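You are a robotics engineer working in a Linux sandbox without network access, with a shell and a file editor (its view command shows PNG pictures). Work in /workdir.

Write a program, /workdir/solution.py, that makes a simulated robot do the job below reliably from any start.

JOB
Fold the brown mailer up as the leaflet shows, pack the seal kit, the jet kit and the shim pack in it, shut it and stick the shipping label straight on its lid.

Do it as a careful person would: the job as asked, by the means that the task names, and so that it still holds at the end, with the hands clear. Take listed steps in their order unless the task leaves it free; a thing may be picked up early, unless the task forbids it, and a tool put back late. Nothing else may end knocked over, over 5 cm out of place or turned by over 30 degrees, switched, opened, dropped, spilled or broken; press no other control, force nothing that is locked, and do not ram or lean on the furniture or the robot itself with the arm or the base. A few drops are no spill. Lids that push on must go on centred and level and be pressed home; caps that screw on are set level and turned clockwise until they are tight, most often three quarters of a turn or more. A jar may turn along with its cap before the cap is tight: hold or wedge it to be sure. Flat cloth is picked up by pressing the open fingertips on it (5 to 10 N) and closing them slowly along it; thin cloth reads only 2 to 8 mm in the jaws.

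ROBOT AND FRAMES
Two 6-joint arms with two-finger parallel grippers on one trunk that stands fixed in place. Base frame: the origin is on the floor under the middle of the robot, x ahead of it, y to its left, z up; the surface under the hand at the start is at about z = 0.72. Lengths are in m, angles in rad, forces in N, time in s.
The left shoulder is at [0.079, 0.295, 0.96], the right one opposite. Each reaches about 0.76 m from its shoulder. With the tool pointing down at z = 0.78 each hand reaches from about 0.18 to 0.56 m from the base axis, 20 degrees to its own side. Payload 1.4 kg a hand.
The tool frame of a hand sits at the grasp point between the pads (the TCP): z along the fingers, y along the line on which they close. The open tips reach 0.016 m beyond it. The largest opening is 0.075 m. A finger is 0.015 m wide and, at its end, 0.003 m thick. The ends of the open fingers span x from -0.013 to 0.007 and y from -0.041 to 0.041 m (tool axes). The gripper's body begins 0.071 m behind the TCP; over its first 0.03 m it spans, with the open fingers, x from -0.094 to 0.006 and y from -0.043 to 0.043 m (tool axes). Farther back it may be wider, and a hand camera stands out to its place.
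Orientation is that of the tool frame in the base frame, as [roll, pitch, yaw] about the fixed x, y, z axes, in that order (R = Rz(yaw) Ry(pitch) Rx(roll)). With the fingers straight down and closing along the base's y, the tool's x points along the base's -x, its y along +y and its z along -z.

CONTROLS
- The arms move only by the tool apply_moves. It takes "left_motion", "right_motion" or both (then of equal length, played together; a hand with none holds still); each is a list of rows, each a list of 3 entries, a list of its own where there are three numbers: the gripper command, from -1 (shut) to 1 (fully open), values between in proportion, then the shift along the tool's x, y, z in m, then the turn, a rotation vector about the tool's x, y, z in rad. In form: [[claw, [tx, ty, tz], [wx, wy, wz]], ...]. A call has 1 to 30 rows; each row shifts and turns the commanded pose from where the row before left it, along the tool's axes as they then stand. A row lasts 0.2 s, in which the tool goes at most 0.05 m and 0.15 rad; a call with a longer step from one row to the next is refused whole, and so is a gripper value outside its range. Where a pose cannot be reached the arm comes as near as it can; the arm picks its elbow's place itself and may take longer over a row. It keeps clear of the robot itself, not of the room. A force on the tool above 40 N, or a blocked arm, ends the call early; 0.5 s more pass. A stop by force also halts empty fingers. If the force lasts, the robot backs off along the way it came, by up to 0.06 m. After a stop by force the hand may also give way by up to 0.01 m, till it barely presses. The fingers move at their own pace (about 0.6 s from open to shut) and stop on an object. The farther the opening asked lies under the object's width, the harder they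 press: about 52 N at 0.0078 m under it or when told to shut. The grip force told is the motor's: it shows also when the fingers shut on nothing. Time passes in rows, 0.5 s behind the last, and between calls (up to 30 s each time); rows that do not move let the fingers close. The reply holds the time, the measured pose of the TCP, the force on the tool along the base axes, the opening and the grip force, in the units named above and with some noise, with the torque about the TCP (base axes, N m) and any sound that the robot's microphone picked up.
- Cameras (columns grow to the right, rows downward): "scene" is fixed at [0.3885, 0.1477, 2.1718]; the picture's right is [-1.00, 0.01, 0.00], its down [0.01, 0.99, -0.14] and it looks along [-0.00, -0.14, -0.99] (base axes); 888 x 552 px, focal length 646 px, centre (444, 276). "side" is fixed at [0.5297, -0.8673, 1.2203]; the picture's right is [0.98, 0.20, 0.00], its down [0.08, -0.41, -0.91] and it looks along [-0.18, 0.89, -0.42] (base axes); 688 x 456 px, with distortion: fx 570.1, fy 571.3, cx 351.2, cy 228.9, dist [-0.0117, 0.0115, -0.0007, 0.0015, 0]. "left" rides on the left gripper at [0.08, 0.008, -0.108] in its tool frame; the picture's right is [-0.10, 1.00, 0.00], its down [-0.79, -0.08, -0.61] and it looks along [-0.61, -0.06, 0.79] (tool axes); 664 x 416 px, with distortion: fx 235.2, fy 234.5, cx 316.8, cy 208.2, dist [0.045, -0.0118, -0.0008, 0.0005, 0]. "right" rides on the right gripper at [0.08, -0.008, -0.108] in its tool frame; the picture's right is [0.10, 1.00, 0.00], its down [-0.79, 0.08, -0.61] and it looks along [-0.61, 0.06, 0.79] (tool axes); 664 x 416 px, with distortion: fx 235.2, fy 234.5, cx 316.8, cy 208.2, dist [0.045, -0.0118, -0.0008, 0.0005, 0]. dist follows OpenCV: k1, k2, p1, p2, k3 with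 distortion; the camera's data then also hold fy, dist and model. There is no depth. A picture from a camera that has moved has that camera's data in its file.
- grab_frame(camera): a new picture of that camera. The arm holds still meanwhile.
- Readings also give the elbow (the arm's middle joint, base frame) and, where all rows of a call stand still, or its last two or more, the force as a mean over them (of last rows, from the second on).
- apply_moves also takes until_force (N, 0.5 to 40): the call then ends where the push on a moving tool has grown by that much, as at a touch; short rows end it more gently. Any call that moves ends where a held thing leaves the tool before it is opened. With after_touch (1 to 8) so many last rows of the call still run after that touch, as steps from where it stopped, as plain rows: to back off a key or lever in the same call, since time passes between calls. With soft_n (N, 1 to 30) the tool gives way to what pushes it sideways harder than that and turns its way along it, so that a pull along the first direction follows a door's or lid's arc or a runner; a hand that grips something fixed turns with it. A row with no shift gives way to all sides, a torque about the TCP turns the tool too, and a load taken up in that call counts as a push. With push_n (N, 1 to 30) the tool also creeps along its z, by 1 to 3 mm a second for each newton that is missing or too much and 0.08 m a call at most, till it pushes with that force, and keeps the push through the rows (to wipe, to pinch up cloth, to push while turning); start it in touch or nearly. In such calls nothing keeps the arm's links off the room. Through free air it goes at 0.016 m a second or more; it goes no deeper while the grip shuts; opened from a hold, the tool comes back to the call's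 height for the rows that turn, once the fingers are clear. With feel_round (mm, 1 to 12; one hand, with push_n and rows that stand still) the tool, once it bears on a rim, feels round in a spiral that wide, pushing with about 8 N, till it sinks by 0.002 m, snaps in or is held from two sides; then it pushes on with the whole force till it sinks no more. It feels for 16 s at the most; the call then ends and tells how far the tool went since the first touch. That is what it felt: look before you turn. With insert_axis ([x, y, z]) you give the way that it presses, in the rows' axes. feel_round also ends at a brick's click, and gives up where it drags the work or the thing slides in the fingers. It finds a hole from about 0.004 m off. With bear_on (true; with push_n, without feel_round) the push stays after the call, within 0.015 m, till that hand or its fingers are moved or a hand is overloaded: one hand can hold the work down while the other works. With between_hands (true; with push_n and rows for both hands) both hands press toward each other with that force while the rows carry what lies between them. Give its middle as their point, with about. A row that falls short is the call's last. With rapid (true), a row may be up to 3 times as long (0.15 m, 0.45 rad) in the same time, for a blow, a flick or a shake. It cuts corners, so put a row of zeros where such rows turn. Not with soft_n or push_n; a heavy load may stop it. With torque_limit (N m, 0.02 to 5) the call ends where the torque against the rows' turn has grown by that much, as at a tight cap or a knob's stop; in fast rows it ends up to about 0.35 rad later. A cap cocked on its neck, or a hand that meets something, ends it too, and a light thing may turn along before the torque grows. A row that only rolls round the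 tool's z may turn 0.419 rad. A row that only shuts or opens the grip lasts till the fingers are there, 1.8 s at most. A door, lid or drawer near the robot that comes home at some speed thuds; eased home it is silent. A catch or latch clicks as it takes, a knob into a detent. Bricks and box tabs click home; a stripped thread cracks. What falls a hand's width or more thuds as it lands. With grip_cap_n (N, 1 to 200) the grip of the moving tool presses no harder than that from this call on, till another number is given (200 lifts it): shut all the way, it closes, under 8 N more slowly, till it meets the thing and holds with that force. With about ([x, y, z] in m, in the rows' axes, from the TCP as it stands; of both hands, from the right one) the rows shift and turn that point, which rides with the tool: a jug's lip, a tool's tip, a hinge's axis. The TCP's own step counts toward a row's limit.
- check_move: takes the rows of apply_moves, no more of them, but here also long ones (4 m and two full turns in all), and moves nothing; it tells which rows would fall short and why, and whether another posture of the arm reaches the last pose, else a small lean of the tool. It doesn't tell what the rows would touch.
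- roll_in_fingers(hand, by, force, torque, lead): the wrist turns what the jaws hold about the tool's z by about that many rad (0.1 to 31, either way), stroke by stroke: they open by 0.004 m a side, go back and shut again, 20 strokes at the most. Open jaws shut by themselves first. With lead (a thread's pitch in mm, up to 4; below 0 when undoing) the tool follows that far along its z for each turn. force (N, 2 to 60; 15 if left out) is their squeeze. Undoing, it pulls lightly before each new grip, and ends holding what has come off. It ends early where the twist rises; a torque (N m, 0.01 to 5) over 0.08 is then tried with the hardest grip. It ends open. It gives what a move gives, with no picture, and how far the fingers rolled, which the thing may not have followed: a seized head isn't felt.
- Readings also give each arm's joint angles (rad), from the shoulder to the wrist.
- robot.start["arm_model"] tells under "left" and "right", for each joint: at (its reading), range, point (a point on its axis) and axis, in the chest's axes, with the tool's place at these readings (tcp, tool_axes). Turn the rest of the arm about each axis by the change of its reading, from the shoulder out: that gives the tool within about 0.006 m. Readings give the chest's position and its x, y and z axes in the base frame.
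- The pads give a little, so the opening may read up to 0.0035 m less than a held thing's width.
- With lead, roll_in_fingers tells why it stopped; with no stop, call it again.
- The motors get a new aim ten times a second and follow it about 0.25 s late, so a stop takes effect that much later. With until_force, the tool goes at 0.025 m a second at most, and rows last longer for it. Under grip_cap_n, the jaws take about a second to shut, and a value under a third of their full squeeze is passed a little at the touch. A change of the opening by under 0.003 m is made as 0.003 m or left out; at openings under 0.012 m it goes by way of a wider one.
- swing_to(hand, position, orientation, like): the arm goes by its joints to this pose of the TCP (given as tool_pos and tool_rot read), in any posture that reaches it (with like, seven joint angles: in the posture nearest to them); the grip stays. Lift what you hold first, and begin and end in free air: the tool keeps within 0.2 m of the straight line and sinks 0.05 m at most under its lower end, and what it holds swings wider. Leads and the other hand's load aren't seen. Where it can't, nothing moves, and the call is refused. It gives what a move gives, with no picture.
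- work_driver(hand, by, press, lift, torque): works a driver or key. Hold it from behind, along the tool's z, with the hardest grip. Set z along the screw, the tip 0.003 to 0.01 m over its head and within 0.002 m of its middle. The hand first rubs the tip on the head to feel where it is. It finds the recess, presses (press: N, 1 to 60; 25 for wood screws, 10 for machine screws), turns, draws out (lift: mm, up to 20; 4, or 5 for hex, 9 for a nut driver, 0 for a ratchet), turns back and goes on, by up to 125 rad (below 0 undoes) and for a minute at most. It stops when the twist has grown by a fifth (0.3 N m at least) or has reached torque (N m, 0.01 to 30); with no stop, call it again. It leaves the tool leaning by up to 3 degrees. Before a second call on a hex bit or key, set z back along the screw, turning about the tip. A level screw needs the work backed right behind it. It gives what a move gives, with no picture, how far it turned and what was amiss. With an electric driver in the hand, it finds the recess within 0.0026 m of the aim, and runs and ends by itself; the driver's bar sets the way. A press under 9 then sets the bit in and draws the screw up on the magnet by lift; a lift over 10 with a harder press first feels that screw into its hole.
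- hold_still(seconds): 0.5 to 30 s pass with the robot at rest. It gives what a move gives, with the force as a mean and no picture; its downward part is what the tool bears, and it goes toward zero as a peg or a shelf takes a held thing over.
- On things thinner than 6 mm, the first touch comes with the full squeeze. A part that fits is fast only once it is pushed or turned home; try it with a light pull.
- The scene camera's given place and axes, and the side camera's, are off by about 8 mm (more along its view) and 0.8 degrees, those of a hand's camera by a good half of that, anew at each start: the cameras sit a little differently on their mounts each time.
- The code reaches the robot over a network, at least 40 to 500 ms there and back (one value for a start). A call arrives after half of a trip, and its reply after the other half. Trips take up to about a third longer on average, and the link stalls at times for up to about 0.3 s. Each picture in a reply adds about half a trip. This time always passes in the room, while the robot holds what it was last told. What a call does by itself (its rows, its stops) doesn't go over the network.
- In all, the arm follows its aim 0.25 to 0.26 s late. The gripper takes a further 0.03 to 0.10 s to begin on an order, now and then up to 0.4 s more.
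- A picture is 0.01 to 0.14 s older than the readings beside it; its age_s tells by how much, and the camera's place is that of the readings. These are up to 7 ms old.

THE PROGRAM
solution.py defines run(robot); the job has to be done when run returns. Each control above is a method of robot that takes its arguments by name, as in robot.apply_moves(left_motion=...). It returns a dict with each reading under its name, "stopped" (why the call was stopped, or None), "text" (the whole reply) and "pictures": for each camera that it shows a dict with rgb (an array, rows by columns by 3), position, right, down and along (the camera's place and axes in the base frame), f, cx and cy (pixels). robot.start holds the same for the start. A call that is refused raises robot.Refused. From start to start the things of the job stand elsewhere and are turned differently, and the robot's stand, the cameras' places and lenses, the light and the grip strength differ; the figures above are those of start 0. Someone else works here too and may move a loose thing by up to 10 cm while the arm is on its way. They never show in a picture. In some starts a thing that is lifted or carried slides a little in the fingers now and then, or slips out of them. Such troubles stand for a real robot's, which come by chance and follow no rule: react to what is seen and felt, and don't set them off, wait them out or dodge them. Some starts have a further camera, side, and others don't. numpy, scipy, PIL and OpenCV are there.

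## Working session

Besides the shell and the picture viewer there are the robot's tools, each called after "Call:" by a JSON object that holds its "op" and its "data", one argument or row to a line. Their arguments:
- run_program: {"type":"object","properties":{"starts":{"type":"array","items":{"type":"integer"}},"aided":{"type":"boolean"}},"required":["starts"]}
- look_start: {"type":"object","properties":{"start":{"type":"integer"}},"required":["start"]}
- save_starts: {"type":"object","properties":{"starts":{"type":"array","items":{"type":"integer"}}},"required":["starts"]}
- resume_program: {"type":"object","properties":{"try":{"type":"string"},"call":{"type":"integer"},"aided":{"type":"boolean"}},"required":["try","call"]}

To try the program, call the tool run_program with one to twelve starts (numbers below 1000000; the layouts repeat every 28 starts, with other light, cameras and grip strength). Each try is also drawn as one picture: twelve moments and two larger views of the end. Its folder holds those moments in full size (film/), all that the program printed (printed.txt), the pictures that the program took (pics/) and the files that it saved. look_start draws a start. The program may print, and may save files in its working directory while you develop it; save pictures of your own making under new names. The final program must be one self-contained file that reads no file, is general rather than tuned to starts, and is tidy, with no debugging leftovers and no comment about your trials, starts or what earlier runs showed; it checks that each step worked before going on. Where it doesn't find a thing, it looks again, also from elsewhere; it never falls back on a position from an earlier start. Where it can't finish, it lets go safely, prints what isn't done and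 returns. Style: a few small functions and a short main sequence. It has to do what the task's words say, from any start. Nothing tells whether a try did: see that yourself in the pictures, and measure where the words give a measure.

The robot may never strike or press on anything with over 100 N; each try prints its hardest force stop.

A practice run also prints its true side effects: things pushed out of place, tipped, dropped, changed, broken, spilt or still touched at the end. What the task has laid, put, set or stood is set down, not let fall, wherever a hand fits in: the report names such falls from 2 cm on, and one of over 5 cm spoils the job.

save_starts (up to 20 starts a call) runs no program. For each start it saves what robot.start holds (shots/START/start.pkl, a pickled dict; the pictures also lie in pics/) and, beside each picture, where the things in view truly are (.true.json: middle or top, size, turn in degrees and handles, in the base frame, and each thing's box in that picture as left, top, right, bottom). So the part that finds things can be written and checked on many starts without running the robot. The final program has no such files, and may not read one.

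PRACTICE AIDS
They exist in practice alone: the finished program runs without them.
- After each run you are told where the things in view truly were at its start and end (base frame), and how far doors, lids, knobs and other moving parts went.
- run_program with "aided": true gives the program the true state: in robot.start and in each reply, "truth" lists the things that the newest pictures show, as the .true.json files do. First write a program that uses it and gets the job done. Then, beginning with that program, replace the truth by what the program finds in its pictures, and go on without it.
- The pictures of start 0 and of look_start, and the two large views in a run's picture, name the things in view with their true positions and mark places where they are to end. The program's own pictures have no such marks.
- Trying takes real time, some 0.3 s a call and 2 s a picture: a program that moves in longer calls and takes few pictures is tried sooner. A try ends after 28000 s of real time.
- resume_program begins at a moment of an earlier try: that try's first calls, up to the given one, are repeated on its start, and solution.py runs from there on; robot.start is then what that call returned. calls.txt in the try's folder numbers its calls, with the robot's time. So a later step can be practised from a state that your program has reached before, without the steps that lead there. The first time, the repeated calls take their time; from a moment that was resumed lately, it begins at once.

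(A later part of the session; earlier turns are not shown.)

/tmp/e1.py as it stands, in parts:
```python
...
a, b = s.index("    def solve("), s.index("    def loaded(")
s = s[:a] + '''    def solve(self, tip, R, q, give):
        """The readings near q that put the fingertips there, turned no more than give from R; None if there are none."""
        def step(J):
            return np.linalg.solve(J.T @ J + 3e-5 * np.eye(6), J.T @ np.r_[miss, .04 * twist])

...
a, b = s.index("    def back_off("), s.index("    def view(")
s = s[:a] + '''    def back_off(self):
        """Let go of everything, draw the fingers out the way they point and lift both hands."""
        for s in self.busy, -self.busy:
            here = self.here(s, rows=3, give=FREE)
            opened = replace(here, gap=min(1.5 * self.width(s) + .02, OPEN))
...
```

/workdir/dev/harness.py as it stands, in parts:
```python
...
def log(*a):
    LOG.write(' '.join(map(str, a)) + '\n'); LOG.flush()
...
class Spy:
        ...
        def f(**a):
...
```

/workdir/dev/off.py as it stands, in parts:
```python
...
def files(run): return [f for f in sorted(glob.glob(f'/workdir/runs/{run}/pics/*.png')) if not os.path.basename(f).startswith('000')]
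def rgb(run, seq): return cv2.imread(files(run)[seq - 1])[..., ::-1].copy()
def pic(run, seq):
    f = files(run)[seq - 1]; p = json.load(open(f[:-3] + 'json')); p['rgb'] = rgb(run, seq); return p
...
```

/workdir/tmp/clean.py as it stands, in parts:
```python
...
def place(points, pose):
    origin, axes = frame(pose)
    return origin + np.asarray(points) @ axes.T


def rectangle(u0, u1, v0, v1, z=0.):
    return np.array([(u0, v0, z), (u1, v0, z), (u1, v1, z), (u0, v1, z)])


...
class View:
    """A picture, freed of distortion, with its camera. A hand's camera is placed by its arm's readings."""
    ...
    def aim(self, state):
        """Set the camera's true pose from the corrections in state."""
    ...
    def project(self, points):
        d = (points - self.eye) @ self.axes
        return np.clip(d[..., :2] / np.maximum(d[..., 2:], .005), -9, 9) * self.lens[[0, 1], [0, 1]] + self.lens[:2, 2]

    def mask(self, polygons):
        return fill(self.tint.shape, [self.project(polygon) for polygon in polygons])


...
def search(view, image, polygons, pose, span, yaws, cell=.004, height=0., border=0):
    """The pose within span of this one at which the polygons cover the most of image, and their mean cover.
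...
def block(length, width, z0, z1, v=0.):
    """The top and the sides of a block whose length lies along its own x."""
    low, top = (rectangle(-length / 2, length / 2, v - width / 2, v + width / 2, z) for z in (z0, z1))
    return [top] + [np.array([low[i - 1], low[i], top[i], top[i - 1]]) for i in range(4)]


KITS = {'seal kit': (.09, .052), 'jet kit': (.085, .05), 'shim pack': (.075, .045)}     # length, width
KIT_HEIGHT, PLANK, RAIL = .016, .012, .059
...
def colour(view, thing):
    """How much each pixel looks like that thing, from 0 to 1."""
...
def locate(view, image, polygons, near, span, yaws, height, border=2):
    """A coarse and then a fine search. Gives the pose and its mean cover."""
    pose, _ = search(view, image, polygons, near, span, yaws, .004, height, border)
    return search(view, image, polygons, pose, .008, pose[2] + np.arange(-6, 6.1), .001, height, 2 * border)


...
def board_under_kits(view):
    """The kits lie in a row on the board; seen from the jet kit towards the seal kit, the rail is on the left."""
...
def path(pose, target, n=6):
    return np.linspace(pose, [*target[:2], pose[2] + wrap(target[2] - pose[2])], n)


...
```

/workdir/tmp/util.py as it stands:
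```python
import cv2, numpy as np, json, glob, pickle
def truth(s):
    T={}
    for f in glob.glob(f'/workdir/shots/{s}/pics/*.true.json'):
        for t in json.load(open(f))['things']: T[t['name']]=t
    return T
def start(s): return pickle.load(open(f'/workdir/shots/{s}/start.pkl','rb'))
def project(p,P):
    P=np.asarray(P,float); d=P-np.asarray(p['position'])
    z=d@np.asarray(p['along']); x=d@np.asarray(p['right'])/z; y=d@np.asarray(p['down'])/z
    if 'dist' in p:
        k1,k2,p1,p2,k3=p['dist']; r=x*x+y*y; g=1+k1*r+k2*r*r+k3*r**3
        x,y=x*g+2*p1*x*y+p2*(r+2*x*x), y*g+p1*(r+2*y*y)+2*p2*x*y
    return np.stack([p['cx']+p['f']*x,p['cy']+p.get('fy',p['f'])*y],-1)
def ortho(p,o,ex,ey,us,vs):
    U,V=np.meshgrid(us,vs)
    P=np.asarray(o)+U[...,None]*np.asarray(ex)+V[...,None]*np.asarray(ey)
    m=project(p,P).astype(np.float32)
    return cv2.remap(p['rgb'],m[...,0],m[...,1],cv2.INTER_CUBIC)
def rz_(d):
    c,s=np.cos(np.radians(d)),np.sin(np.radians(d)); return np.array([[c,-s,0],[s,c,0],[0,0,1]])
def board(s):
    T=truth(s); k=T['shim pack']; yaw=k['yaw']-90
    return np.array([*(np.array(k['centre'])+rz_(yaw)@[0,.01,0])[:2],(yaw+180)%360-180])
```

View /workdir/tmp/t.png

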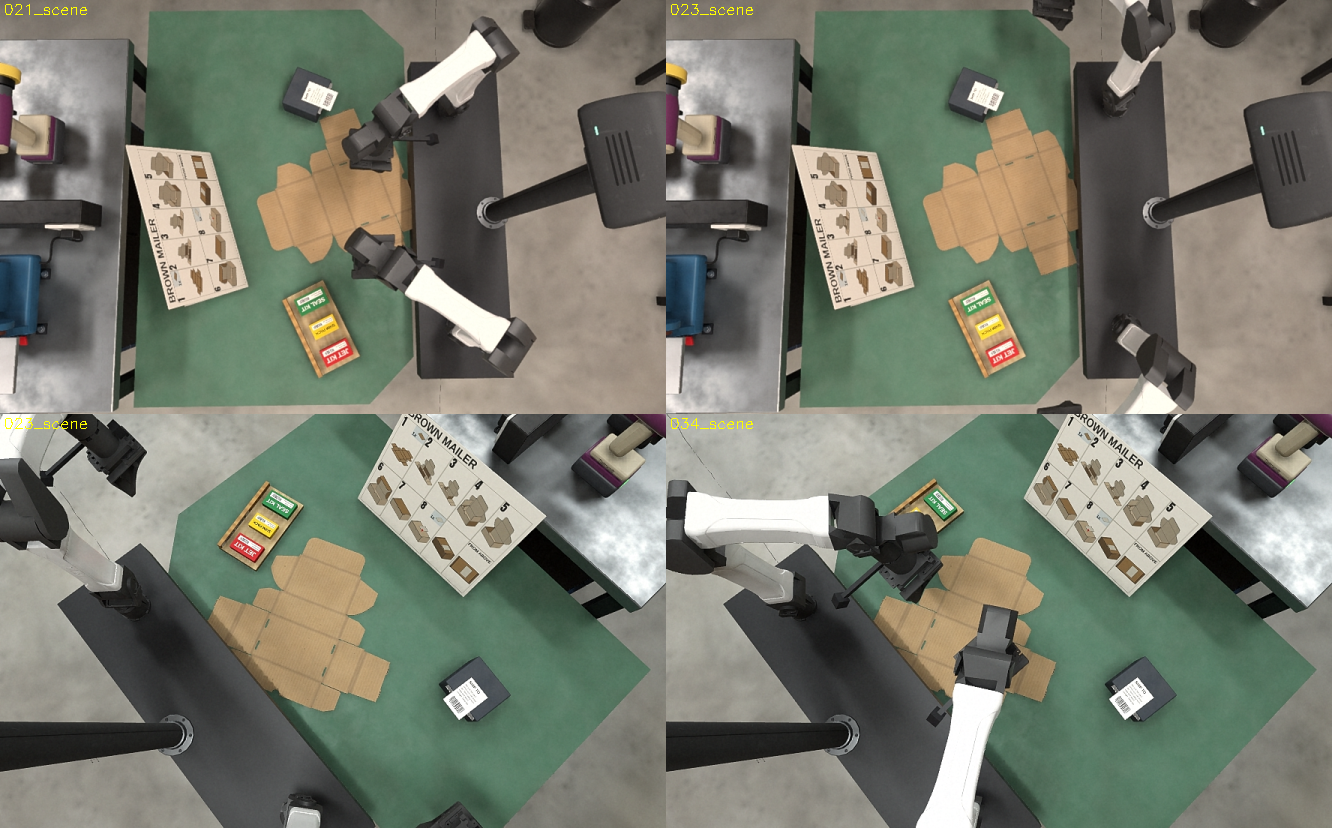

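```bash
cd /workdir; sed -n 1,100p src/c_see.py; cat dev/off.py | head -30
```

```text
# ---------------------------------------------------------------- seeing

class View:
    """A picture, freed of distortion, with its camera. A hand's camera is placed by its arm's readings."""

    def __init__(self, picture, name, arm=None, q=None):
        self.name, self.arm = name, arm
        self.lens = np.array([[picture['f'], 0, picture['cx'] - .5],
                              [0, picture.get('fy', picture['f']), picture['cy'] - .5], [0, 0, 1]])
        rgb = np.ascontiguousarray(picture['rgb'])
        if 'dist' in picture:
            rgb = cv2.undistort(rgb, self.lens, np.array(picture['dist']))
        self.rgb = cv2.GaussianBlur(rgb.astype(np.float32), (0, 0), .6)
        self.tint = np.log((self.rgb[..., 0] + 10) / (self.rgb[..., 1] + 10))
        self.shade = np.log(self.rgb[..., 0] + 10)
        self.card = np.clip((self.tint - .04) / .05, 0, 1) - np.clip((-.08 - self.tint) / .08, 0, 1)
        self.p = np.array(picture['position'])
        self.R = np.array([picture[k] for k in ('right', 'down', 'along')]).T
        if arm:
            p, R = arm.chain(q)[:2]
            self.p, self.R, self.q = R.T @ (self.p - p) - TIP * Z, R.T @ self.R, q + arm.sag(q)

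    def aim(self, state):
        """Set the camera's true pose from the corrections in state."""
        fix = corrections(state, self.name)
        T = turn(np.radians(fix[3:6]))
        if self.arm:
            p, R = self.arm.chain(self.q + np.radians(fix[6:12]))[:2]
            self.eye, self.axes = fix[:3] + p + R @ (TIP * Z + T @ (self.p + fix[12:])), R @ T @ self.R
        else:
            self.eye, self.axes = fix[:3] + self.p, T @ self.R
        return self

    def rays(self, pixels):
        return np.c_[pixels, np.ones(len(pixels))] @ np.linalg.inv(self.lens).T @ self.axes.T

    def project(self, points):
        d = (points - self.eye) @ self.axes
        return np.clip(d[..., :2] / np.maximum(d[..., 2:], .005), -9, 9) * self.lens[[0, 1], [0, 1]] + self.lens[:2, 2]

    def mask(self, polygons):
        return fill(self.tint.shape, [self.project(polygon) for polygon in polygons])


def corrections(state, name):
    """Of a camera: shift (3) and turn (3); of a hand's also its arm's joint offsets (6) and its mount's shift (3)."""
    return np.array([state.get((name, i), 0) for i in range(15)])


def fill(shape, polygons):
    mask = np.zeros(shape, np.float32)
    for polygon in polygons:
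        cv2.fillPoly(mask, [np.round(polygon * 16).astype(np.int32)], 1, cv2.LINE_8, 4)
    return mask


def sample(image, pixels):
    return cv2.remap(image, pixels.astype(np.float32), None, cv2.INTER_LINEAR)


def search(view, image, polygons, pose, span, yaws, cell=.004, height=0., border=0):
    """The pose within span of this one at which the polygons cover the most of image, and their mean cover.

    With a border (in cells), what lies in that band around them counts against the pose.
    """
    def flat(points):
        return (view.eye + (points - view.eye) * (view.eye[2] - TABLE - height) / (view.eye[2] - points[:, 2:]))[:, :2]
    shapes = [[(flat(place(p, (*pose[:2], yaw))) - pose[:2]) / cell for p in polygons] for yaw in yaws]
    r, n = int(max(np.abs(p).max() for shape in shapes for p in shape)) + border + 2, int(span / cell)
    steps = np.arange(-r - n, r + n + 1) * cell
    grid = np.stack(np.broadcast_arrays(pose[0] + steps, pose[1] + steps[:, None], TABLE + height), -1)
    top, best = sample(image, view.project(grid)), (-np.inf,)
    for yaw, shape in zip(yaws, shapes):
        mask = fill((2 * r + 1,) * 2, [p + r for p in shape])
        disc = cv2.getStructuringElement(cv2.MORPH_ELLIPSE, (2 * border + 1,) * 2)
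        _, score, _, (i, j) = cv2.minMaxLoc(cv2.matchTemplate(top, 2 * mask - cv2.dilate(mask, disc), cv2.TM_CCORR))
        best = max(best, (score, score / mask.sum(), pose[0] + (i - n) * cell, pose[1] + (j - n) * cell, yaw))
    return np.array(best[2:]), best[1]


def mount_shift(views):
    """How far a hand's camera sits from its nominal place, told by where its pictures show the open fingertips."""
    view, apexes, pixels = views[0], np.array([(.0053, -.0397, 0), (.0053, .0397, 0)]), []
    view.eye, view.axes = view.p, view.R
    for column, row in np.round(view.project(apexes)).astype(int):
        light = np.max([v.rgb[row - 24:row + 28, column - 24:column + 25, 1] for v in views], 0)
        low, high = np.percentile(light, [3, 60])
        dark = np.clip(1.5 - 2 * (light - low) / (high - low), 0, 1)
        width = dark.sum(1)
        above = np.flatnonzero(width[:-5] < 2)
        if not len(above) or width[above[-1] + 1] < 2:
            return np.zeros(3)
        i = above[-1]
        pixels.append((column - 24 + np.average(np.arange(49), weights=dark[i + 1:i + 5].sum(0)),
                       row - 24 + i + (2 - width[i]) / (width[i + 1] - width[i])))
    across = np.vstack([np.cross(ray, np.eye(3)) for ray in view.rays(np.array(pixels))])
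    return np.linalg.lstsq(across, (across * np.repeat(apexes - view.p, 3, 0)).sum(1), rcond=None)[0]


def pose_of(state):
"""offline access to a run's pictures: from off import *"""
import sys, glob, json, pickle, os, time
sys.path.insert(0, '/workdir/tmp')
exec(''.join(open(f).read() for f in sorted(glob.glob('/workdir/src/*.py'))))
import util
def files(run): return [f for f in sorted(glob.glob(f'/workdir/runs/{run}/pics/*.png')) if not os.path.basename(f).startswith('000')]
def rgb(run, seq): return cv2.imread(files(run)[seq - 1])[..., ::-1].copy()
def pic(run, seq):
    f = files(run)[seq - 1]; p = json.load(open(f[:-3] + 'json')); p['rgb'] = rgb(run, seq); return p
ARMS = {n: Arm(util.start(0), n) for n in HAND.values()}
def looks(run): return pickle.load(open(f'/workdir/runs/{run}/looks.pkl', 'rb'))
def views(run, L):
    return [View({**m, 'rgb': rgb(run, m['seq'])}, name, ARMS.get(name), q).aim(L['state']) for m, name, q in L['views']]
def overlay(vs, state, out, scale=1, crop=True):
    ims = []
    for v in vs:
        v.aim(state); im = np.clip(v.rgb, 0, 255).astype(np.uint8)[..., ::-1].copy()
        P = [v.project(place(o, pose_of(state))) for o in outlines(state)]
        for p in P: cv2.polylines(im, [np.round(p * 16).astype(np.int32)], True, (255, 0, 255), 1, cv2.LINE_AA, 4)
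        if v.name == 'scene':
            c = np.concatenate(P).mean(0).astype(int); im = cv2.resize(im[max(c[1] - 104, 0):max(c[1] - 104, 0) + 208, c[0] - 166:c[0] + 166], (664, 416))
        ims.append(im)
    cv2.imwrite(out, cv2.resize(np.hstack(ims), None, fx=scale, fy=scale, interpolation=cv2.INTER_AREA))
```

Call:
{"op": "save_starts", "data": {
  "starts": [28,29,30,31,32,33,34,35,36,37,38,39,40,41,42,43,44,45,46,47]
}}

```text
shots/28: start.pkl, pics/000_scene.true.json, pics/000_right.true.json, pics/000_left.true.json, pics/000_side.true.json
shots/29: start.pkl, pics/000_scene.true.json, pics/000_right.true.json, pics/000_left.true.json, pics/000_side.true.json
shots/30: start.pkl, pics/000_scene.true.json, pics/000_right.true.json, pics/000_left.true.json, pics/000_side.true.json
shots/31: start.pkl, pics/000_scene.true.json, pics/000_right.true.json, pics/000_left.true.json, pics/000_side.true.json
shots/32: start.pkl, pics/000_scene.true.json, pics/000_right.true.json, pics/000_left.true.json, pics/000_side.true.json
shots/33: start.pkl, pics/000_scene.true.json, pics/000_right.true.json, pics/000_left.true.json, pics/000_side.true.json
shots/34: start.pkl, pics/000_scene.true.json, pics/000_right.true.json, pics/000_left.true.json, pics/000_side.true.json
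shots/35: start.pkl, pics/000_scene.true.json, pics/000_right.true.json, pics/000_left.true.json, pics/000_side.true.json
shots/36: start.pkl, pics/000_scene.true.json, pics/000_right.true.json, pics/000_left.true.json, pics/000_side.true.json
shots/37: start.pkl, pics/000_scene.true.json, pics/000_right.true.json, pics/000_left.true.json, pics/000_side.true.json
shots/38: start.pkl, pics/000_scene.true.json, pics/000_right.true.json, pics/000_left.true.json, pics/000_side.true.json
shots/39: start.pkl, pics/000_scene.true.json, pics/000_right.true.json, pics/000_left.true.json, pics/000_side.true.json
shots/40: start.pkl, pics/000_scene.true.json, pics/000_right.true.json, pics/000_left.true.json, pics/000_side.true.json
shots/41: start.pkl, pics/000_scene.true.json, pics/000_right.true.json, pics/000_left.true.json, pics/000_side.true.json
shots/42: start.pkl, pics/000_scene.true.json, pics/000_right.true.json, pics/000_left.true.json, pics/000_side.true.json
shots/43: start.pkl, pics/000_scene.true.json, pics/000_right.true.json, pics/000_left.true.json, pics/000_side.true.json
shots/44: start.pkl, pics/000_scene.true.json, pics/000_right.true.json, pics/000_left.true.json, pics/000_side.true.json
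shots/45: start.pkl, pics/000_scene.true.json, pics/000_right.true.json, pics/000_left.true.json, pics/000_side.true.json
shots/46: start.pkl, pics/000_scene.true.json, pics/000_right.true.json, pics/000_left.true.json, pics/000_side.true.json
shots/47: start.pkl, pics/000_scene.true.json, pics/000_right.true.json, pics/000_left.true.json, pics/000_side.true.json
```

```bash
cd /workdir; cat > /tmp/y.py <<'EOF'
import sys; sys.path.insert(0,'/workdir/dev')
from off import *
run='081_start0'
import pickle
for seq in 12,13,14:
    v=View(pic(run,seq),'scene').aim({})
    for kit in KITS:
        shape=block(*KITS[kit],PLANK,PLANK+KIT_HEIGHT)
        print(seq,kit,locate(v,colour(v,kit),shape,(.5,.3,0),.3,np.arange(-90,90,6),PLANK+KIT_HEIGHT))
    print(board_under_kits(v))
EOF
python /tmp/y.py; sed -n 1,30p tmp/util.py | cut -c1-200
```

```text
12 seal kit (array([ 0.451,  0.228, 27.   ]), np.float32(0.2511022))
12 jet kit (array([ 0.381,  0.372, 25.   ]), np.float32(0.5398216))
12 shim pack (array([ 0.415,  0.299, 27.   ]), np.float32(0.6353389))
None
13 seal kit (array([ 0.451,  0.228, 27.   ]), np.float32(0.25297934))
13 jet kit (array([ 0.381,  0.372, 25.   ]), np.float32(0.53725165))
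13 shim pack (array([ 0.416,  0.299, 26.   ]), np.float32(0.65785784))
None
14 seal kit (array([ 0.451,  0.228, 27.   ]), np.float32(0.20987469))
14 jet kit (array([0.387, 0.387, 0.   ]), np.float32(0.33700415))
14 shim pack (array([ 0.48 ,  0.232, 83.   ]), np.float32(0.009138081))
None
import cv2, numpy as np, json, glob, pickle
def truth(s):
    T={}
    for f in glob.glob(f'/workdir/shots/{s}/pics/*.true.json'):
        for t in json.load(open(f))['things']: T[t['name']]=t
    return T
def start(s): return pickle.load(open(f'/workdir/shots/{s}/start.pkl','rb'))
def project(p,P):
    P=np.asarray(P,float); d=P-np.asarray(p['position'])
    z=d@np.asarray(p['along']); x=d@np.asarray(p['right'])/z; y=d@np.asarray(p['down'])/z
    if 'dist' in p:
        k1,k2,p1,p2,k3=p['dist']; r=x*x+y*y; g=1+k1*r+k2*r*r+k3*r**3
        x,y=x*g+2*p1*x*y+p2*(r+2*x*x), y*g+p1*(r+2*y*y)+2*p2*x*y
    return np.stack([p['cx']+p['f']*x,p['cy']+p.get('fy',p['f'])*y],-1)
def ortho(p,o,ex,ey,us,vs):
    U,V=np.meshgrid(us,vs)
    P=np.asarray(o)+U[...,None]*np.asarray(ex)+V[...,None]*np.asarray(ey)
    m=project(p,P).astype(np.float32)
    return cv2.remap(p['rgb'],m[...,0],m[...,1],cv2.INTER_CUBIC)
def rz_(d):
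    c,s=np.cos(np.radians(d)),np.sin(np.radians(d)); return np.array([[c,-s,0],[s,c,0],[0,0,1]])
def board(s):
    T=truth(s); k=T['shim pack']; yaw=k['yaw']-90
    return np.array([*(np.array(k['centre'])+rz_(yaw)@[0,.01,0])[:2],(yaw+180)%360-180])
```

```bash
cd /workdir; cat > /tmp/y.py <<'EOF'
import sys; sys.path.insert(0,'/workdir/dev')
from off import *
rows={}
for s in range(48):
    st=util.start(s); T=util.truth(s)
    for cam in 'scene','left','right':
        v=View(st['pictures'][cam],'x').aim({})
        L=np.log(v.rgb+10); f=np.stack([L[...,0]-L[...,1],L[...,1]-L[...,2],L[...,1]],-1)
        g=(v.tint<-.1)&(v.rgb[...,1]>35)
        tab=np.median(f[g],0); rows.setdefault(cam+' table',[]).append(tab)
        def st_(name,poly,key,q):
            m=v.mask([poly])>0
            if m.sum()>40 and (cam=='scene' or m.sum()>300):
                x=f[m]; o=np.argsort(x[:,key]); x=x[o[int(len(o)*q[0]):int(len(o)*q[1])]].mean(0)
                if x[2]>4: rows.setdefault(cam+' '+name,[]).append(np.r_[x,x-tab])
        for kit,key,q in ('seal kit',0,(.05,.4)),('jet kit',0,(.6,.95)),('shim pack',1,(.6,.95)):
            t=T[kit]; l,w=KITS[kit]
            if cam!='right': st_(kit,place(rectangle(-l/2,l/2,-w/2,w/2,.028),(*t['centre'][:2],t['yaw'])),key,q)
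        t=T['brown mailer']; st_('card',place(rectangle(-.08,.08,-.04,.2,.002),(*t['centre'][:2],t['yaw'])),0,(.6,.9))
        t=T['shipping label']
        if cam!='left': st_('label',place(rectangle(-.025,.025,-.025,.025,.075),(*t['centre'][:2],t['yaw'])),2,(.6,.9))
np.set_printoptions(precision=2,suppress=True,linewidth=200)
for k,r in sorted(rows.items()):
    r=np.array(r); print(f'{k:16}',len(r),*[np.percentile(r,q,axis=0) for q in (2,50,98)])
EOF
python /tmp/y.py 2>&1 | grep -v Warn
```

```text
left card        44 [ 0.09  0.21  4.66  0.38  0.08 -0.24] [0.16 0.28 5.07 0.43 0.12 0.08] [0.22 0.35 5.33 0.44 0.14 0.21]
left jet kit     37 [ 0.09 -0.07  4.1   0.39 -0.19 -0.89] [ 0.78  0.02  4.52  1.05 -0.15 -0.49] [ 1.16  0.08  4.92  1.42 -0.06 -0.11]
left seal kit    42 [-0.76  0.12  4.32 -0.47 -0.04 -0.82] [-0.53  0.34  5.04 -0.25  0.18  0.06] [-0.05  0.51  5.4   0.21  0.34  0.24]
left shim pack   40 [-0.18  0.17  4.15  0.06  0.01 -0.84] [0.09 0.86 5.21 0.36 0.68 0.2 ] [0.18 1.41 5.47 0.43 1.23 0.38]
left table       48 [-0.31  0.1   4.81] [-0.26  0.17  5.03] [-0.19  0.24  5.26]
right card       48 [ 0.11  0.21  4.91  0.39  0.1  -0.04] [0.16 0.3  5.08 0.43 0.12 0.06] [0.2  0.35 5.28 0.45 0.14 0.3 ]
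right label      46 [-0.13 -0.02  5.23  0.13 -0.21  0.2 ] [-0.    0.    5.55  0.27 -0.16  0.56] [ 0.03  0.08  5.58  0.3  -0.08  0.7 ]
right table      48 [-0.33  0.08  4.83] [-0.26  0.17  4.98] [-0.21  0.22  5.21]
scene card       48 [ 0.13  0.21  4.76  0.42  0.1  -0.02] [0.16 0.29 5.01 0.45 0.12 0.11] [0.23 0.36 5.19 0.46 0.13 0.25]
scene jet kit    45 [ 0.33 -0.06  4.12  0.57 -0.18 -0.67] [ 0.86  0.04  4.45  1.15 -0.14 -0.41] [ 1.11  0.19  5.    1.38 -0.04  0.02]
scene label      47 [-0.03 -0.03  5.14  0.24 -0.21  0.35] [-0.    0.    5.55  0.28 -0.16  0.66] [ 0.05  0.06  5.58  0.31 -0.11  0.79]
scene seal kit   48 [-0.77  0.01  4.38 -0.46 -0.14 -0.62] [-0.56  0.38  5.02 -0.29  0.23  0.16] [-0.03  0.52  5.25  0.26  0.33  0.25]
scene shim pack  47 [ 0.01  0.43  4.34  0.28  0.28 -0.31] [0.1  0.96 5.29 0.39 0.8  0.42] [0.2  1.29 5.52 0.44 1.14 0.53]
scene table      48 [-0.33  0.09  4.61] [-0.28  0.17  4.89] [-0.21  0.24  5.08]
```

```bash
cd /workdir; dev/lg 081_start5 9 9 | head -32 | cut -c1-175; dev/lg 081_start18 10 10 | head -30 | cut -c1-175
```

```text
==== 9 roll the left side call 200 sim 438 real 1033
204 445s take_ear:1030 R 101,66,56 e2,-1,1 F-0,-2,0 w2 M1,-5,2/0
205 448s act:1220 R 102,25,43 e3,-4,-1 F-0,-2,9 w2 M-0,-4,2/-1 B=81
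   LOOK#19 pic72 386,-24/-92.9 moved 2,1/-0.5 err 5,0/0.1 B 83>80(81)
209 456s roll_side:1180 L -196,-13,38 e7,2,8 F-2,1,-1 w0 R 98,22,42 e-1,-4,-1 F1,0,4 w2 M1,-5,2/1 B=83 low=7 liw=47 lwt=7
210 460s roll_side:1189 L -113,5,100 e10,-3,3 F-1,-1,2 w30 R 96,23,42 e-4,-3,-1 F3,-1,5 w2 M-3,-5,1/-0 low=80 liw=49
211 461s roll_side:1189 L -103,2,77 e1,-6,-5 F0,-1,2 w60 R 94,23,42 e-5,-3,-0 F3,0,5 w2 M-2,-6,1/1 low=90 liw=82 lwt=16
212 462s roll_side:1189 L -91,5,55 e-0,-3,-1 F0,-2,6 w66 R 91,21,41 e-9,-3,0 F1,1,6 w2 M-5,-7,1/2 low=82 liw=111 lwt=11 lbe=88
213 463s roll_side:1189 L -104,7,29 e-12,-1,-2 F-0,1,3 w50 R 94,21,40 e-5,-2,0 F-1,1,5 w2 M-6,-6,2/1 rfe=89 rbe=89 low=90 lfe=90 liw=138 lwt=16 lbe=90
214 465s roll_side:1189 L -102,11,27 e-4,3,5 F-4,-3,4 w20 R 96,20,40 e-4,-3,-0 F-1,1,4 w2 M-9,-3,1/-1 rfe=86 rbe=87 liw=129 lwt=40
215 !! roll_side:1191 stopped in row 1 (left hand): the held thing left the tool; the commanded pose is now the  
218 470s roll_side:1191 L -101,21,25 e1,-1,5 F-3,-1,4 w9 M-2,1,2/-2 liw=123 lwt=57
219 473s latch_side:1198 L -101,22,22 e1,-1,7 F-1,-3,14 w14 M-1,2,1/-2 liw=118 lwt=58
220 475s latch_side:1202 L -102,20,22 e-0,-2,7 F-6,-5,26 w10 M-1,2,1/-2 lwt=60
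221 478s latch_side:1202 L -102,21,21 e-0,-1,6 F-1,-4,22 w12 M-2,1,1/-2 liw=113 lwt=67
222 480s latch_side:1202 L -104,18,16 e-2,-4,1 F-6,-6,29 w10 M-1,2,1/-2
223 482s latch_side:1202 L -104,18,16 e-2,-4,1 F-2,-2,27 w14 M-1,2,1/-2 liw=108 lwt=69
224 484s latch_side:1202 L -107,16,15 e-5,-6,-0 F-5,-4,30 w11 M-1,2,1/-2 liw=110
225 486s latch_side:1202 L -106,16,15 e-4,-6,-0 F-2,-4,31 w14 M-1,2,1/-3
226 488s latch_side:1202 L -107,16,15 e-5,-7,-0 F-5,-5,36 w12 M-1,2,1/-2
227 490s latch_side:1202 L -107,16,15 e-5,-6,-0 F-1,-1,34 w14 M-2,1,1/-3
228 !! latch_side:1202 stopped in row 2 (left hand): the force on the tool passed its limit at 48 N (the readings 
230 UPSET latch_side:1202 stopped in row 2 (left hand): the force  M4,5,2/-2 rfe=88 rbe=89 liw=113 lwt=67
   LOOK#20 pic75 387,-28/-92.1 moved 1,-4/0.8 err -3,0/-0.1 low 90>50(50) lwt 85>41(38) liw 95>64(70) B 90>37(87?)
240 515s fold_left_side:1227 R 165,20,118 e0,-0,-2 F-2,3,-2 w0 M1,-6,2/0 B=37
   LOOK#21 pic78 385,-29/-92.2 moved -2,-1/-0.1 err 4,-1/-0.2 low 50>50(50) lwt 41>43(38) liw 64>67(70) B 37>36(37?)
245 526s take_ear:1030 R 98,69,58 e-1,-0,3 F0,-0,1 w2 M-3,-3,2/0
246 529s act:1220 R 98,26,46 e-1,-4,1 F0,-0,5 w2 M-3,-1,1/-1 B=85
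   LOOK#22 pic80 388,-26/-92.8 moved 3,3/-0.6 err 4,0/0.2 B 83>85(85)
250 537s roll_side:1180 L -194,-13,39 e9,2,9 F-0,1,-1 w0 R 98,22,44 e-4,-3,1 F2,-3,5 w2 M-1,-4,1/1 B=88
251 540s roll_side:1189 L -114,1,96 e10,-7,-1 F-2,-1,1 w30 R 95,22,44 e-7,-2,1 F2,-1,4 w2 M-2,-6,2/2
252 541s roll_side:1189 L -108,-7,73 e-5,-15,-9 F-2,-2,3 w60 R 92,21,43 e-9,-3,1 F0,2,4 w2 M-4,-8,1/3 low=47 liw=77 lwt=43 lbe=86
==== 10 roll the right side call 231 sim 576 real 1369
235 586s take_wall:1235 L -98,8,36 e3,3,1 F-1,-1,1 w9 M2,3,2/-0 liw=88 B=86
236 589s carry_box:1246 L -98,10,35 e3,5,-0 F0,1,0 w9 M3,7,1/0
237 590s act:1260 L -98,9,34 e3,4,-1 F0,2,10 w9 M3,7,1/0
   LOOK#21 pic77 399,-35/-90.6 moved 4,-1/-0.6 err -3,1/-0.6
241 599s roll_side:1180 R 196,-15,36 e-7,0,6 F3,2,-3 w0 L -97,3,34 e5,3,-1 F-0,2,7 w9 M1,2,1/1 row=6 rwt=7 riw=48
242 603s roll_side:1189 R 118,2,96 e-6,-6,-0 F3,-1,1 w30 L -97,4,34 e5,3,-1 F-3,1,6 w9 M1,2,1/1 row=82 rwt=6 riw=40
243 604s roll_side:1189 R 105,-0,77 e1,-8,-5 F2,-2,5 w60 L -97,3,34 e5,3,-1 F-3,0,7 w9 M1,2,1/1 row=90 rwt=36 riw=63 rbe=91
244 606s roll_side:1189 R 93,0,51 e2,-8,-5 F-1,0,4 w65 L -97,3,34 e5,3,-1 F-4,1,6 w9 M1,2,1/1 row=84 rwt=33 riw=96
245 607s roll_side:1189 R 110,-2,24 e18,-10,-7 F0,-0,1 w50 L -98,3,34 e5,3,-1 F0,1,6 w9 M3,2,1/1 rfe=90 row=90 rwt=44 riw=123
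246 609s roll_side:1189 R 102,5,22 e3,-3,1 F1,-2,3 w18 L -96,3,34 e6,3,-1 F0,-0,8 w9 M5,3,1/1 rwt=48
247 612s roll_side:1191 R 102,13,21 e-0,-9,1 F4,-4,9 w10 M3,6,1/3 rwt=58 riw=121
248 613s act:1264 L -99,6,35 e3,5,0 F-2,3,0 w9 M0,8,2/3
249 615s act:1266 R 99,14,22 e-3,-8,2 F2,-3,6 w10 L -100,6,35 e2,6,-0 F1,2,-0 w9 M0,8,2/3
250 616s act:1268 L -100,4,34 e2,4,-1 F3,4,3 w9 M0,8,2/3
251 619s latch_side:1198 R 99,16,20 e-3,-6,5 F1,-6,21 w15 M0,7,1/3 rwt=69 riw=108
252 621s latch_side:1202 R 99,15,19 e-3,-7,4 F5,-5,29 w11 M0,7,1/3 riw=110
253 624s latch_side:1202 R 100,17,20 e-2,-5,5 F-0,-4,27 w14 M0,7,1/3
254 626s latch_side:1202 R 103,13,15 e1,-9,0 F5,-4,31 w11 M0,7,1/3
255 629s latch_side:1202 R 103,13,15 e1,-9,0 F0,-3,28 w14 M0,7,1/3
256 631s latch_side:1202 R 104,10,14 e2,-12,-1 F6,-5,35 w10 M0,7,1/3
257 634s latch_side:1202 R 104,11,13 e2,-11,-2 F1,-5,33 w14 M0,7,1/3
258 636s latch_side:1202 R 104,10,14 e2,-12,-1 F4,-5,36 w10 M0,7,1/3
259 638s latch_side:1202 R 103,11,13 e1,-11,-2 F1,-4,35 w14 M0,7,1/3
260 !! latch_side:1202 stopped in row 2 (right hand): the force on the tool passed its limit at 49 N (the reading 
262 UPSET latch_side:1202 stopped in row 2 (right hand): the force M-1,10,2/3 rwt=67 riw=113
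   LOOK#22 pic80 403,-33/-88.8 moved 4,1/1.7 err -3,2/0.2 row 90>51(52) rwt 85>45(40) riw 95>64(71) B 90>86(86?)
271 666s take_wall:1235 L -99,5,36 e2,-0,1 F0,0,0 w9 M3,3,2/-0 liw=92
272 667s act:1260 L -98,2,34 e3,-3,-1 F-1,1,10 w9 M3,2,1/-0
   LOOK#23 pic82 402,-34/-89.2 moved -1,-1/-0.3 err -3,2/-0.2
```

```bash
cd /workdir; cat > dev/lat <<'EOF'
#!/usr/bin/env python
"""latch sequences of a run: dev/lat 081"""
import sys,re,glob
for f in sorted(glob.glob(f'/workdir/runs/{sys.argv[1]}*/log.txt')):
    T={}; out=[]; cur=None
    for l in open(f):
        for k,v in re.findall(r' (\w+)=(-?\d+)',l): T[k]=v
        if l.startswith('===='): cur=None
        m=re.search(r'(roll_side|latch_side):\d+ ([LR]) (-?\d+),(-?\d+),(-?\d+) e\S+ F(-?\d+),(-?\d+),(-?\d+) w(\d+)',l)
        if 'latch_side' in l:
            if cur is None: cur=[f.split('/')[-2][4:].replace('start','')+' '+last[0],last[1]]; out.append(cur)
            if '!!' in l: cur.append('CLICK'*l.count('click') or 'STOP')
        if m:
            s=m[2].lower(); t=f"{m[8]}N,w{m[9]},{T.get(s+'wt')}/{T.get(s+'iw')}"
            if m[1]=='roll_side': last=(m[2]+f" B{T.get('B')} F{T.get('F')}",t); cur=None
            else: cur.append(t)
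    for c in out: print(*c)
EOF
chmod +x dev/lat; dev/lat 081 | cut -c1-260
```

```text
13 L B84 F88 8N,w10,69/111 16N,w14,69/109 26N,w11,72/109 CLICKCLICK 25N,w14,84/95 -2N,w30,84/95
13 R B86 F88 2N,w9,57/122 16N,w14,69/108 24N,w9,69/110 22N,w14,69/110 27N,w9,71/110 25N,w14,70/110 27N,w9,71/110 CLICKCLICK 26N,w14,88/92 -1N,w30,88/92
18 L B84 F87 6N,w10,58/121 15N,w12,58/121 24N,w11,62/118 22N,w14,63/115 27N,w11,65/115 25N,w14,69/109 29N,w10,69/111 28N,w14,69/109 31N,w11,69/111 29N,w14,69/111 34N,w11,69/111 CLICKCLICK 31N,w14,92/88 -2N,w30,92/86
18 R B86 F87 9N,w10,58/121 21N,w15,69/108 29N,w11,69/110 27N,w14,69/110 31N,w11,69/110 28N,w14,69/110 35N,w10,69/110 33N,w14,69/110 36N,w10,69/110 35N,w14,69/110 STOP
18 R B86 F87 2N,w3,49/100 8N,w14,49/98 16N,w3,40/70 14N,w14,40/70 22N,w3,40/70 18N,w14,40/70 24N,w3,40/70 23N,w14,40/70 25N,w3,40/70 25N,w14,40/70 26N,w3,40/70 26N,w14,40/70 -2N,w30,40/70
2 L B83 F88 4N,w10,62/117 13N,w13,69/109 22N,w10,72/109 CLICKCLICK 19N,w15,81/98 -1N,w30,81/98
2 R B86 F88 5N,w10,62/118 14N,w14,69/108 22N,w9,69/110 22N,w14,69/110 26N,w9,71/110 25N,w14,70/110 27N,w9,72/108 CLICKCLICK 26N,w14,93/87 -1N,w30,93/87
23 L B85 F88 4N,w10,62/116 14N,w14,67/110 20N,w10,71/110 18N,w14,71/110 25N,w10,71/110 25N,w14,71/109 28N,w10,71/109 28N,w14,71/109 32N,w11,69/109 CLICKCLICK 28N,w14,87/93 -2N,w30,87/92
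23 R B85 F88 5N,w10,58/122 17N,w14,63/113 23N,w10,68/113 23N,w16,71/102 28N,w14,69/107 27N,w16,69/107 31N,w10,69/110 31N,w14,69/110 36N,w11,69/110 CLICKCLICK 30N,w14,92/88 -2N,w30,92/88
24 L B84 F86 4N,w10,63/116 18N,w14,68/109 24N,w10,70/109 22N,w14,70/109 27N,w10,70/109 CLICKCLICK 25N,w14,84/96 -1N,w30,84/96
24 R B86 F88 4N,w10,67/113 13N,w14,70/107 19N,w9,70/110 20N,w14,70/110 25N,w9,71/110 CLICKCLICK 22N,w14,84/95 -3N,w30,84/95
25 L B84 F88 4N,w9,59/121 14N,w14,68/110 23N,w10,72/108 CLICKCLICK 20N,w14,80/99 -2N,w30,80/99
25 R B86 F88 2N,w9,57/122 11N,w14,68/110 21N,w9,70/110 21N,w14,70/110 26N,w9,73/107 CLICKCLICK 24N,w14,84/97 1N,w30,82/97
4 L B84 F88 7N,w12,56/123 13N,w14,56/121 24N,w12,59/121 23N,w14,65/114 28N,w13,65/114 CLICKCLICK 26N,w14,85/96 -2N,w30,85/96
4 R B86 F88 3N,w9,68/113 14N,w15,69/108 24N,w9,71/108 CLICKCLICK 20N,w14,85/95 -2N,w30,85/95
5 L B83 F88 4N,w9,57/123 14N,w14,58/118 26N,w10,60/118 22N,w12,67/113 29N,w10,67/113 27N,w14,69/108 30N,w11,69/110 31N,w14,69/110 36N,w12,69/110 34N,w14,69/110 STOP
5 L B88 F88 2N,w3,40/73 9N,w14,40/73 18N,w3,40/73 18N,w14,40/73 22N,w3,40/73 20N,w14,40/73 25N,w3,40/73 23N,w14,40/73 26N,w3,40/73 24N,w14,40/73 28N,w3,40/73 26N,w14,40/73 -3N,w30,40/73
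8 L B84 F89 2N,w9,58/121 14N,w14,65/112 21N,w9,71/109 19N,w14,71/109 24N,w9,73/108 CLICKCLICK 22N,w14,88/92 -2N,w30,88/92
8 R B86 F89 5N,w10,61/118 14N,w14,70/107 22N,w9,72/107 CLICKCLICK 21N,w14,81/99 -2N,w30,79/100
```

```bash
cd /workdir; dev/lg 081_start8 16 16 | head -20 | cut -c1-175; dev/lg 081_start25 13 13 | head -9 | cut -c1-150;  dev/sm 081_start4 | grep -E "!!|UPSET|raise" | grep -v "click\|lid does" | cut -c1-200; for s in 2 8 13 18 23 24 25 5; do echo $s $(dev/sm 081_start$s | grep -E "!!|UPSET|raise" | grep -v "click\|lid does" | awk '{print $2,$3,$4,$5,$6,$7,$8,$9,$10,$11,$12}' | cut -c1-70 | sort | uniq -c | tr '\n' ';'); done | cut -c1-420
```

```text
==== 16 stick the label on call 387 sim 870 real 1979
391 876s peel_label:1481 R 392,0,164 e-2,-1,-1 F-1,-2,-1 w30 M6,5,1/-0
    find_label right pic124 457,-403/26
395 886s peel_label:1498 R 421,-16,161 e-2,-1,-4 F-0,1,-2 w0 M6,5,1/-0
396 890s aim_label:1509 R 19,-33,123 e-1,-0,0 F-0,0,1 w0 M6,5,1/-0
    find_label scene pic125 397,-37/-91
397 UPSET stick_label:1532 the right hand cannot reach M6,5,1/-0
==== FAILED 16 Upset('the right hand cannot reach')
TRUTH row=90 F=89 rfe=90 rwt=79 rbe=90 B=91 riw=100 low=90 lfe=90 rw=89 lbe=90 liw=92 lw=89 lwt=88 LID=91 TK=88
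==== 13 fold the wings call 346 sim 726 real 1656
350 732s take_tuck:1366 L -13,61,235 e-1,0,-0 F1,5,12 w2 M-1,9,2/0 LID=2
351 734s act:1393 R 143,106,145 e3,2,3 F2,2,1 w53 M-1,9,2/0
352 737s act:1394 R 90,40,144 e-5,-2,2 F2,4,-1 w53 M-1,8,1/-1 rw=96
353 739s act:1395 R 47,37,146 e-8,-5,4 F-2,-7,-1 w51 M-0,8,1/0 rw=129
354 743s act:1396 R 48,47,146 e-7,-3,4 F-4,-3,-0 w52 M5,12,1/5 B=91 rw=126 LID=-0
355 746s act:1397 R 171,35,197 e1,-1,2 F1,5,1 w75 M2,9,1/2 rw=71
356 749s leave_tuck:1373 L -201,2,238 e-1,2,-2 F1,1,0 w50 M2,9,1/1
   LOOK#29 pic114 413,-3/-89.6 moved 1,-2/1.5 err -9,0/0.4 rw 84>73(71) LID 0>3(-0?)
44 !! bring_mailer/drag:915 stopped in row 3 (left hand): the arm was blocked (hand on something outside); the command 
46 UPSET bring_mailer/drag:915 stopped in row 3 (left hand): the arm wa M39,6,2/1
166 !! act/straddle:967 stopped in row 9 (right hand): the force on the tool passed its limit at 40 N (the reading 
168 UPSET act/straddle:967 stopped in row 9 (right hand): the force M0,-2,2/1 F=14
2 1 !! act/roll_side:1189 stopped in row 3 (right hand): the held thing; 1 !! act/stow_kit:1330 stopped in row 4 (left hand): the held thing; 1 !! act/stow_kit:1332 stopped in row 9 (left hand): the held thing; 1 !! act/straddle:967 stopped in row 9 (left hand): the held thing; 1 UPSET act/stow_kit:1330 stopped in row 4 (left hand): the held t; 1 UPSET act/straddle:967 stopped in row 9 (left hand): the held t; 1 miss
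8 1 !! fold_wing/act:1396 stopped in row 2 (right hand): the held thing; 1 UPSET stick_label:1532 the right hand cannot reach M6,5,1/-0 ;
13
18 1 !! act/latch_side:1202 stopped in row 2 (right hand): the force on; 1 !! act/roll_side:1189 stopped in row 3 (left hand): the held thing; 1 UPSET act/latch_side:1202 stopped in row 2 (right hand): the force M-1;
23
24 1 !! act/stow_kit:1332 stopped in row 9 (left hand): the held thing; 1 missed the ear fold_front_ear/act:1149 ;
25 1 !! act/roll_side:1189 stopped in row 3 (right hand): the held thing; 1 !! act/stow_kit:1330 stopped in row 4 (left hand): the held thing; 1 !! act/straddle:967 stopped in row 9 (left hand): the held thing; 1 UPSET act/stow_kit:1330 stopped in row 4 (left hand): the held t; 1 UPSET act/straddle:967 stopped in row 9 (left hand): the held t;
5 1 !! act/latch_side:1202 stopped in row 2 (left hand): the force on; 1 !! act/roll_side:1191 stopped in row 1 (left hand): the held thing; 1 UPSET act/latch_side:1202 stopped in row 2 (left hand): the force M4,5;
```

```bash
cd /workdir; dev/lg 081_start4 2 2 | head -8 | cut -c1-200; grep -B4 -A2 "^166 " runs/081_start4/log.txt | cut -c1-170; python - <<'EOF'
import sys; sys.path.insert(0,'/workdir/dev')
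from off import *
f=files('081_start8'); a=cv2.imread(f[123]); b=cv2.imread(f[124]); p=pic('081_start8',125)
c=util.project(p,[.4,-.02,.83]).astype(int); b=cv2.resize(b[c[1]-104:c[1]+104,c[0]-125:c[0]+125],(500,416),interpolation=cv2.INTER_CUBIC)
cv2.imwrite('/workdir/tmp/t.png',np.hstack([a,b]))
EOF
```

```text
==== 2 lay the blank square call 37 sim 63 real 120
41 69s drag:906 R 72,18,4 e1,-2,1 F-1,-0,11 w0 L -141,86,5 e-1,1,2 F3,1,11 w0 M-2,-7,1/-0
42 72s drag:915 R 80,32,4 e9,12,1 F5,3,8 w0 L -126,90,2 e14,5,-2 F6,2,8 w0 M43,13,1/5
43 74s drag:915 R 70,18,5 e-1,-2,2 F4,2,11 w0 L -131,88,1 e8,3,-2 F10,4,7 w0 M36,5,1/3
44 !! drag:915 stopped in row 3 (left hand): the arm was blocked (hand on something outside); the command 
46 UPSET drag:915 stopped in row 3 (left hand): the arm wa M39,6,2/1
   LOOK#1 pic22 349,-87/-88.9 moved 14,-47/1.1 err 8,1/0.1
55 94s drag:906 R 91,36,4 e2,-2,1 F1,-1,11 w0 L -133,43,4 e-2,1,1 F-2,-2,12 w0 M1,-8,1/-0
162 328s act/straddle:954 R 39,-105,7 e-1,-1,3 F-1,-0,9 w75 M0,-9,2/1
163 329s act/straddle:957 R 39,-98,5 e-1,-14,2 F1,-7,6 w75 M0,-9,2/1
164 330s act/straddle:957 R 40,-87,7 e-0,-4,3 F1,-5,5 w75 M0,-5,2/1
165 337s act/straddle:965 R 41,-88,3 e1,-13,2 F-0,-6,22 w74 M0,-4,2/1
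166 !! act/straddle:967 stopped in row 9 (right hand): the force on the tool passed its limit at 40 N (the reading 
168 UPSET act/straddle:967 stopped in row 9 (right hand): the force M0,-2,2/1 F=14
169 343s act/straddle:971 R 44,-87,36 e-0,-1,2 F0,1,0 w75 M0,-2,1/1
```

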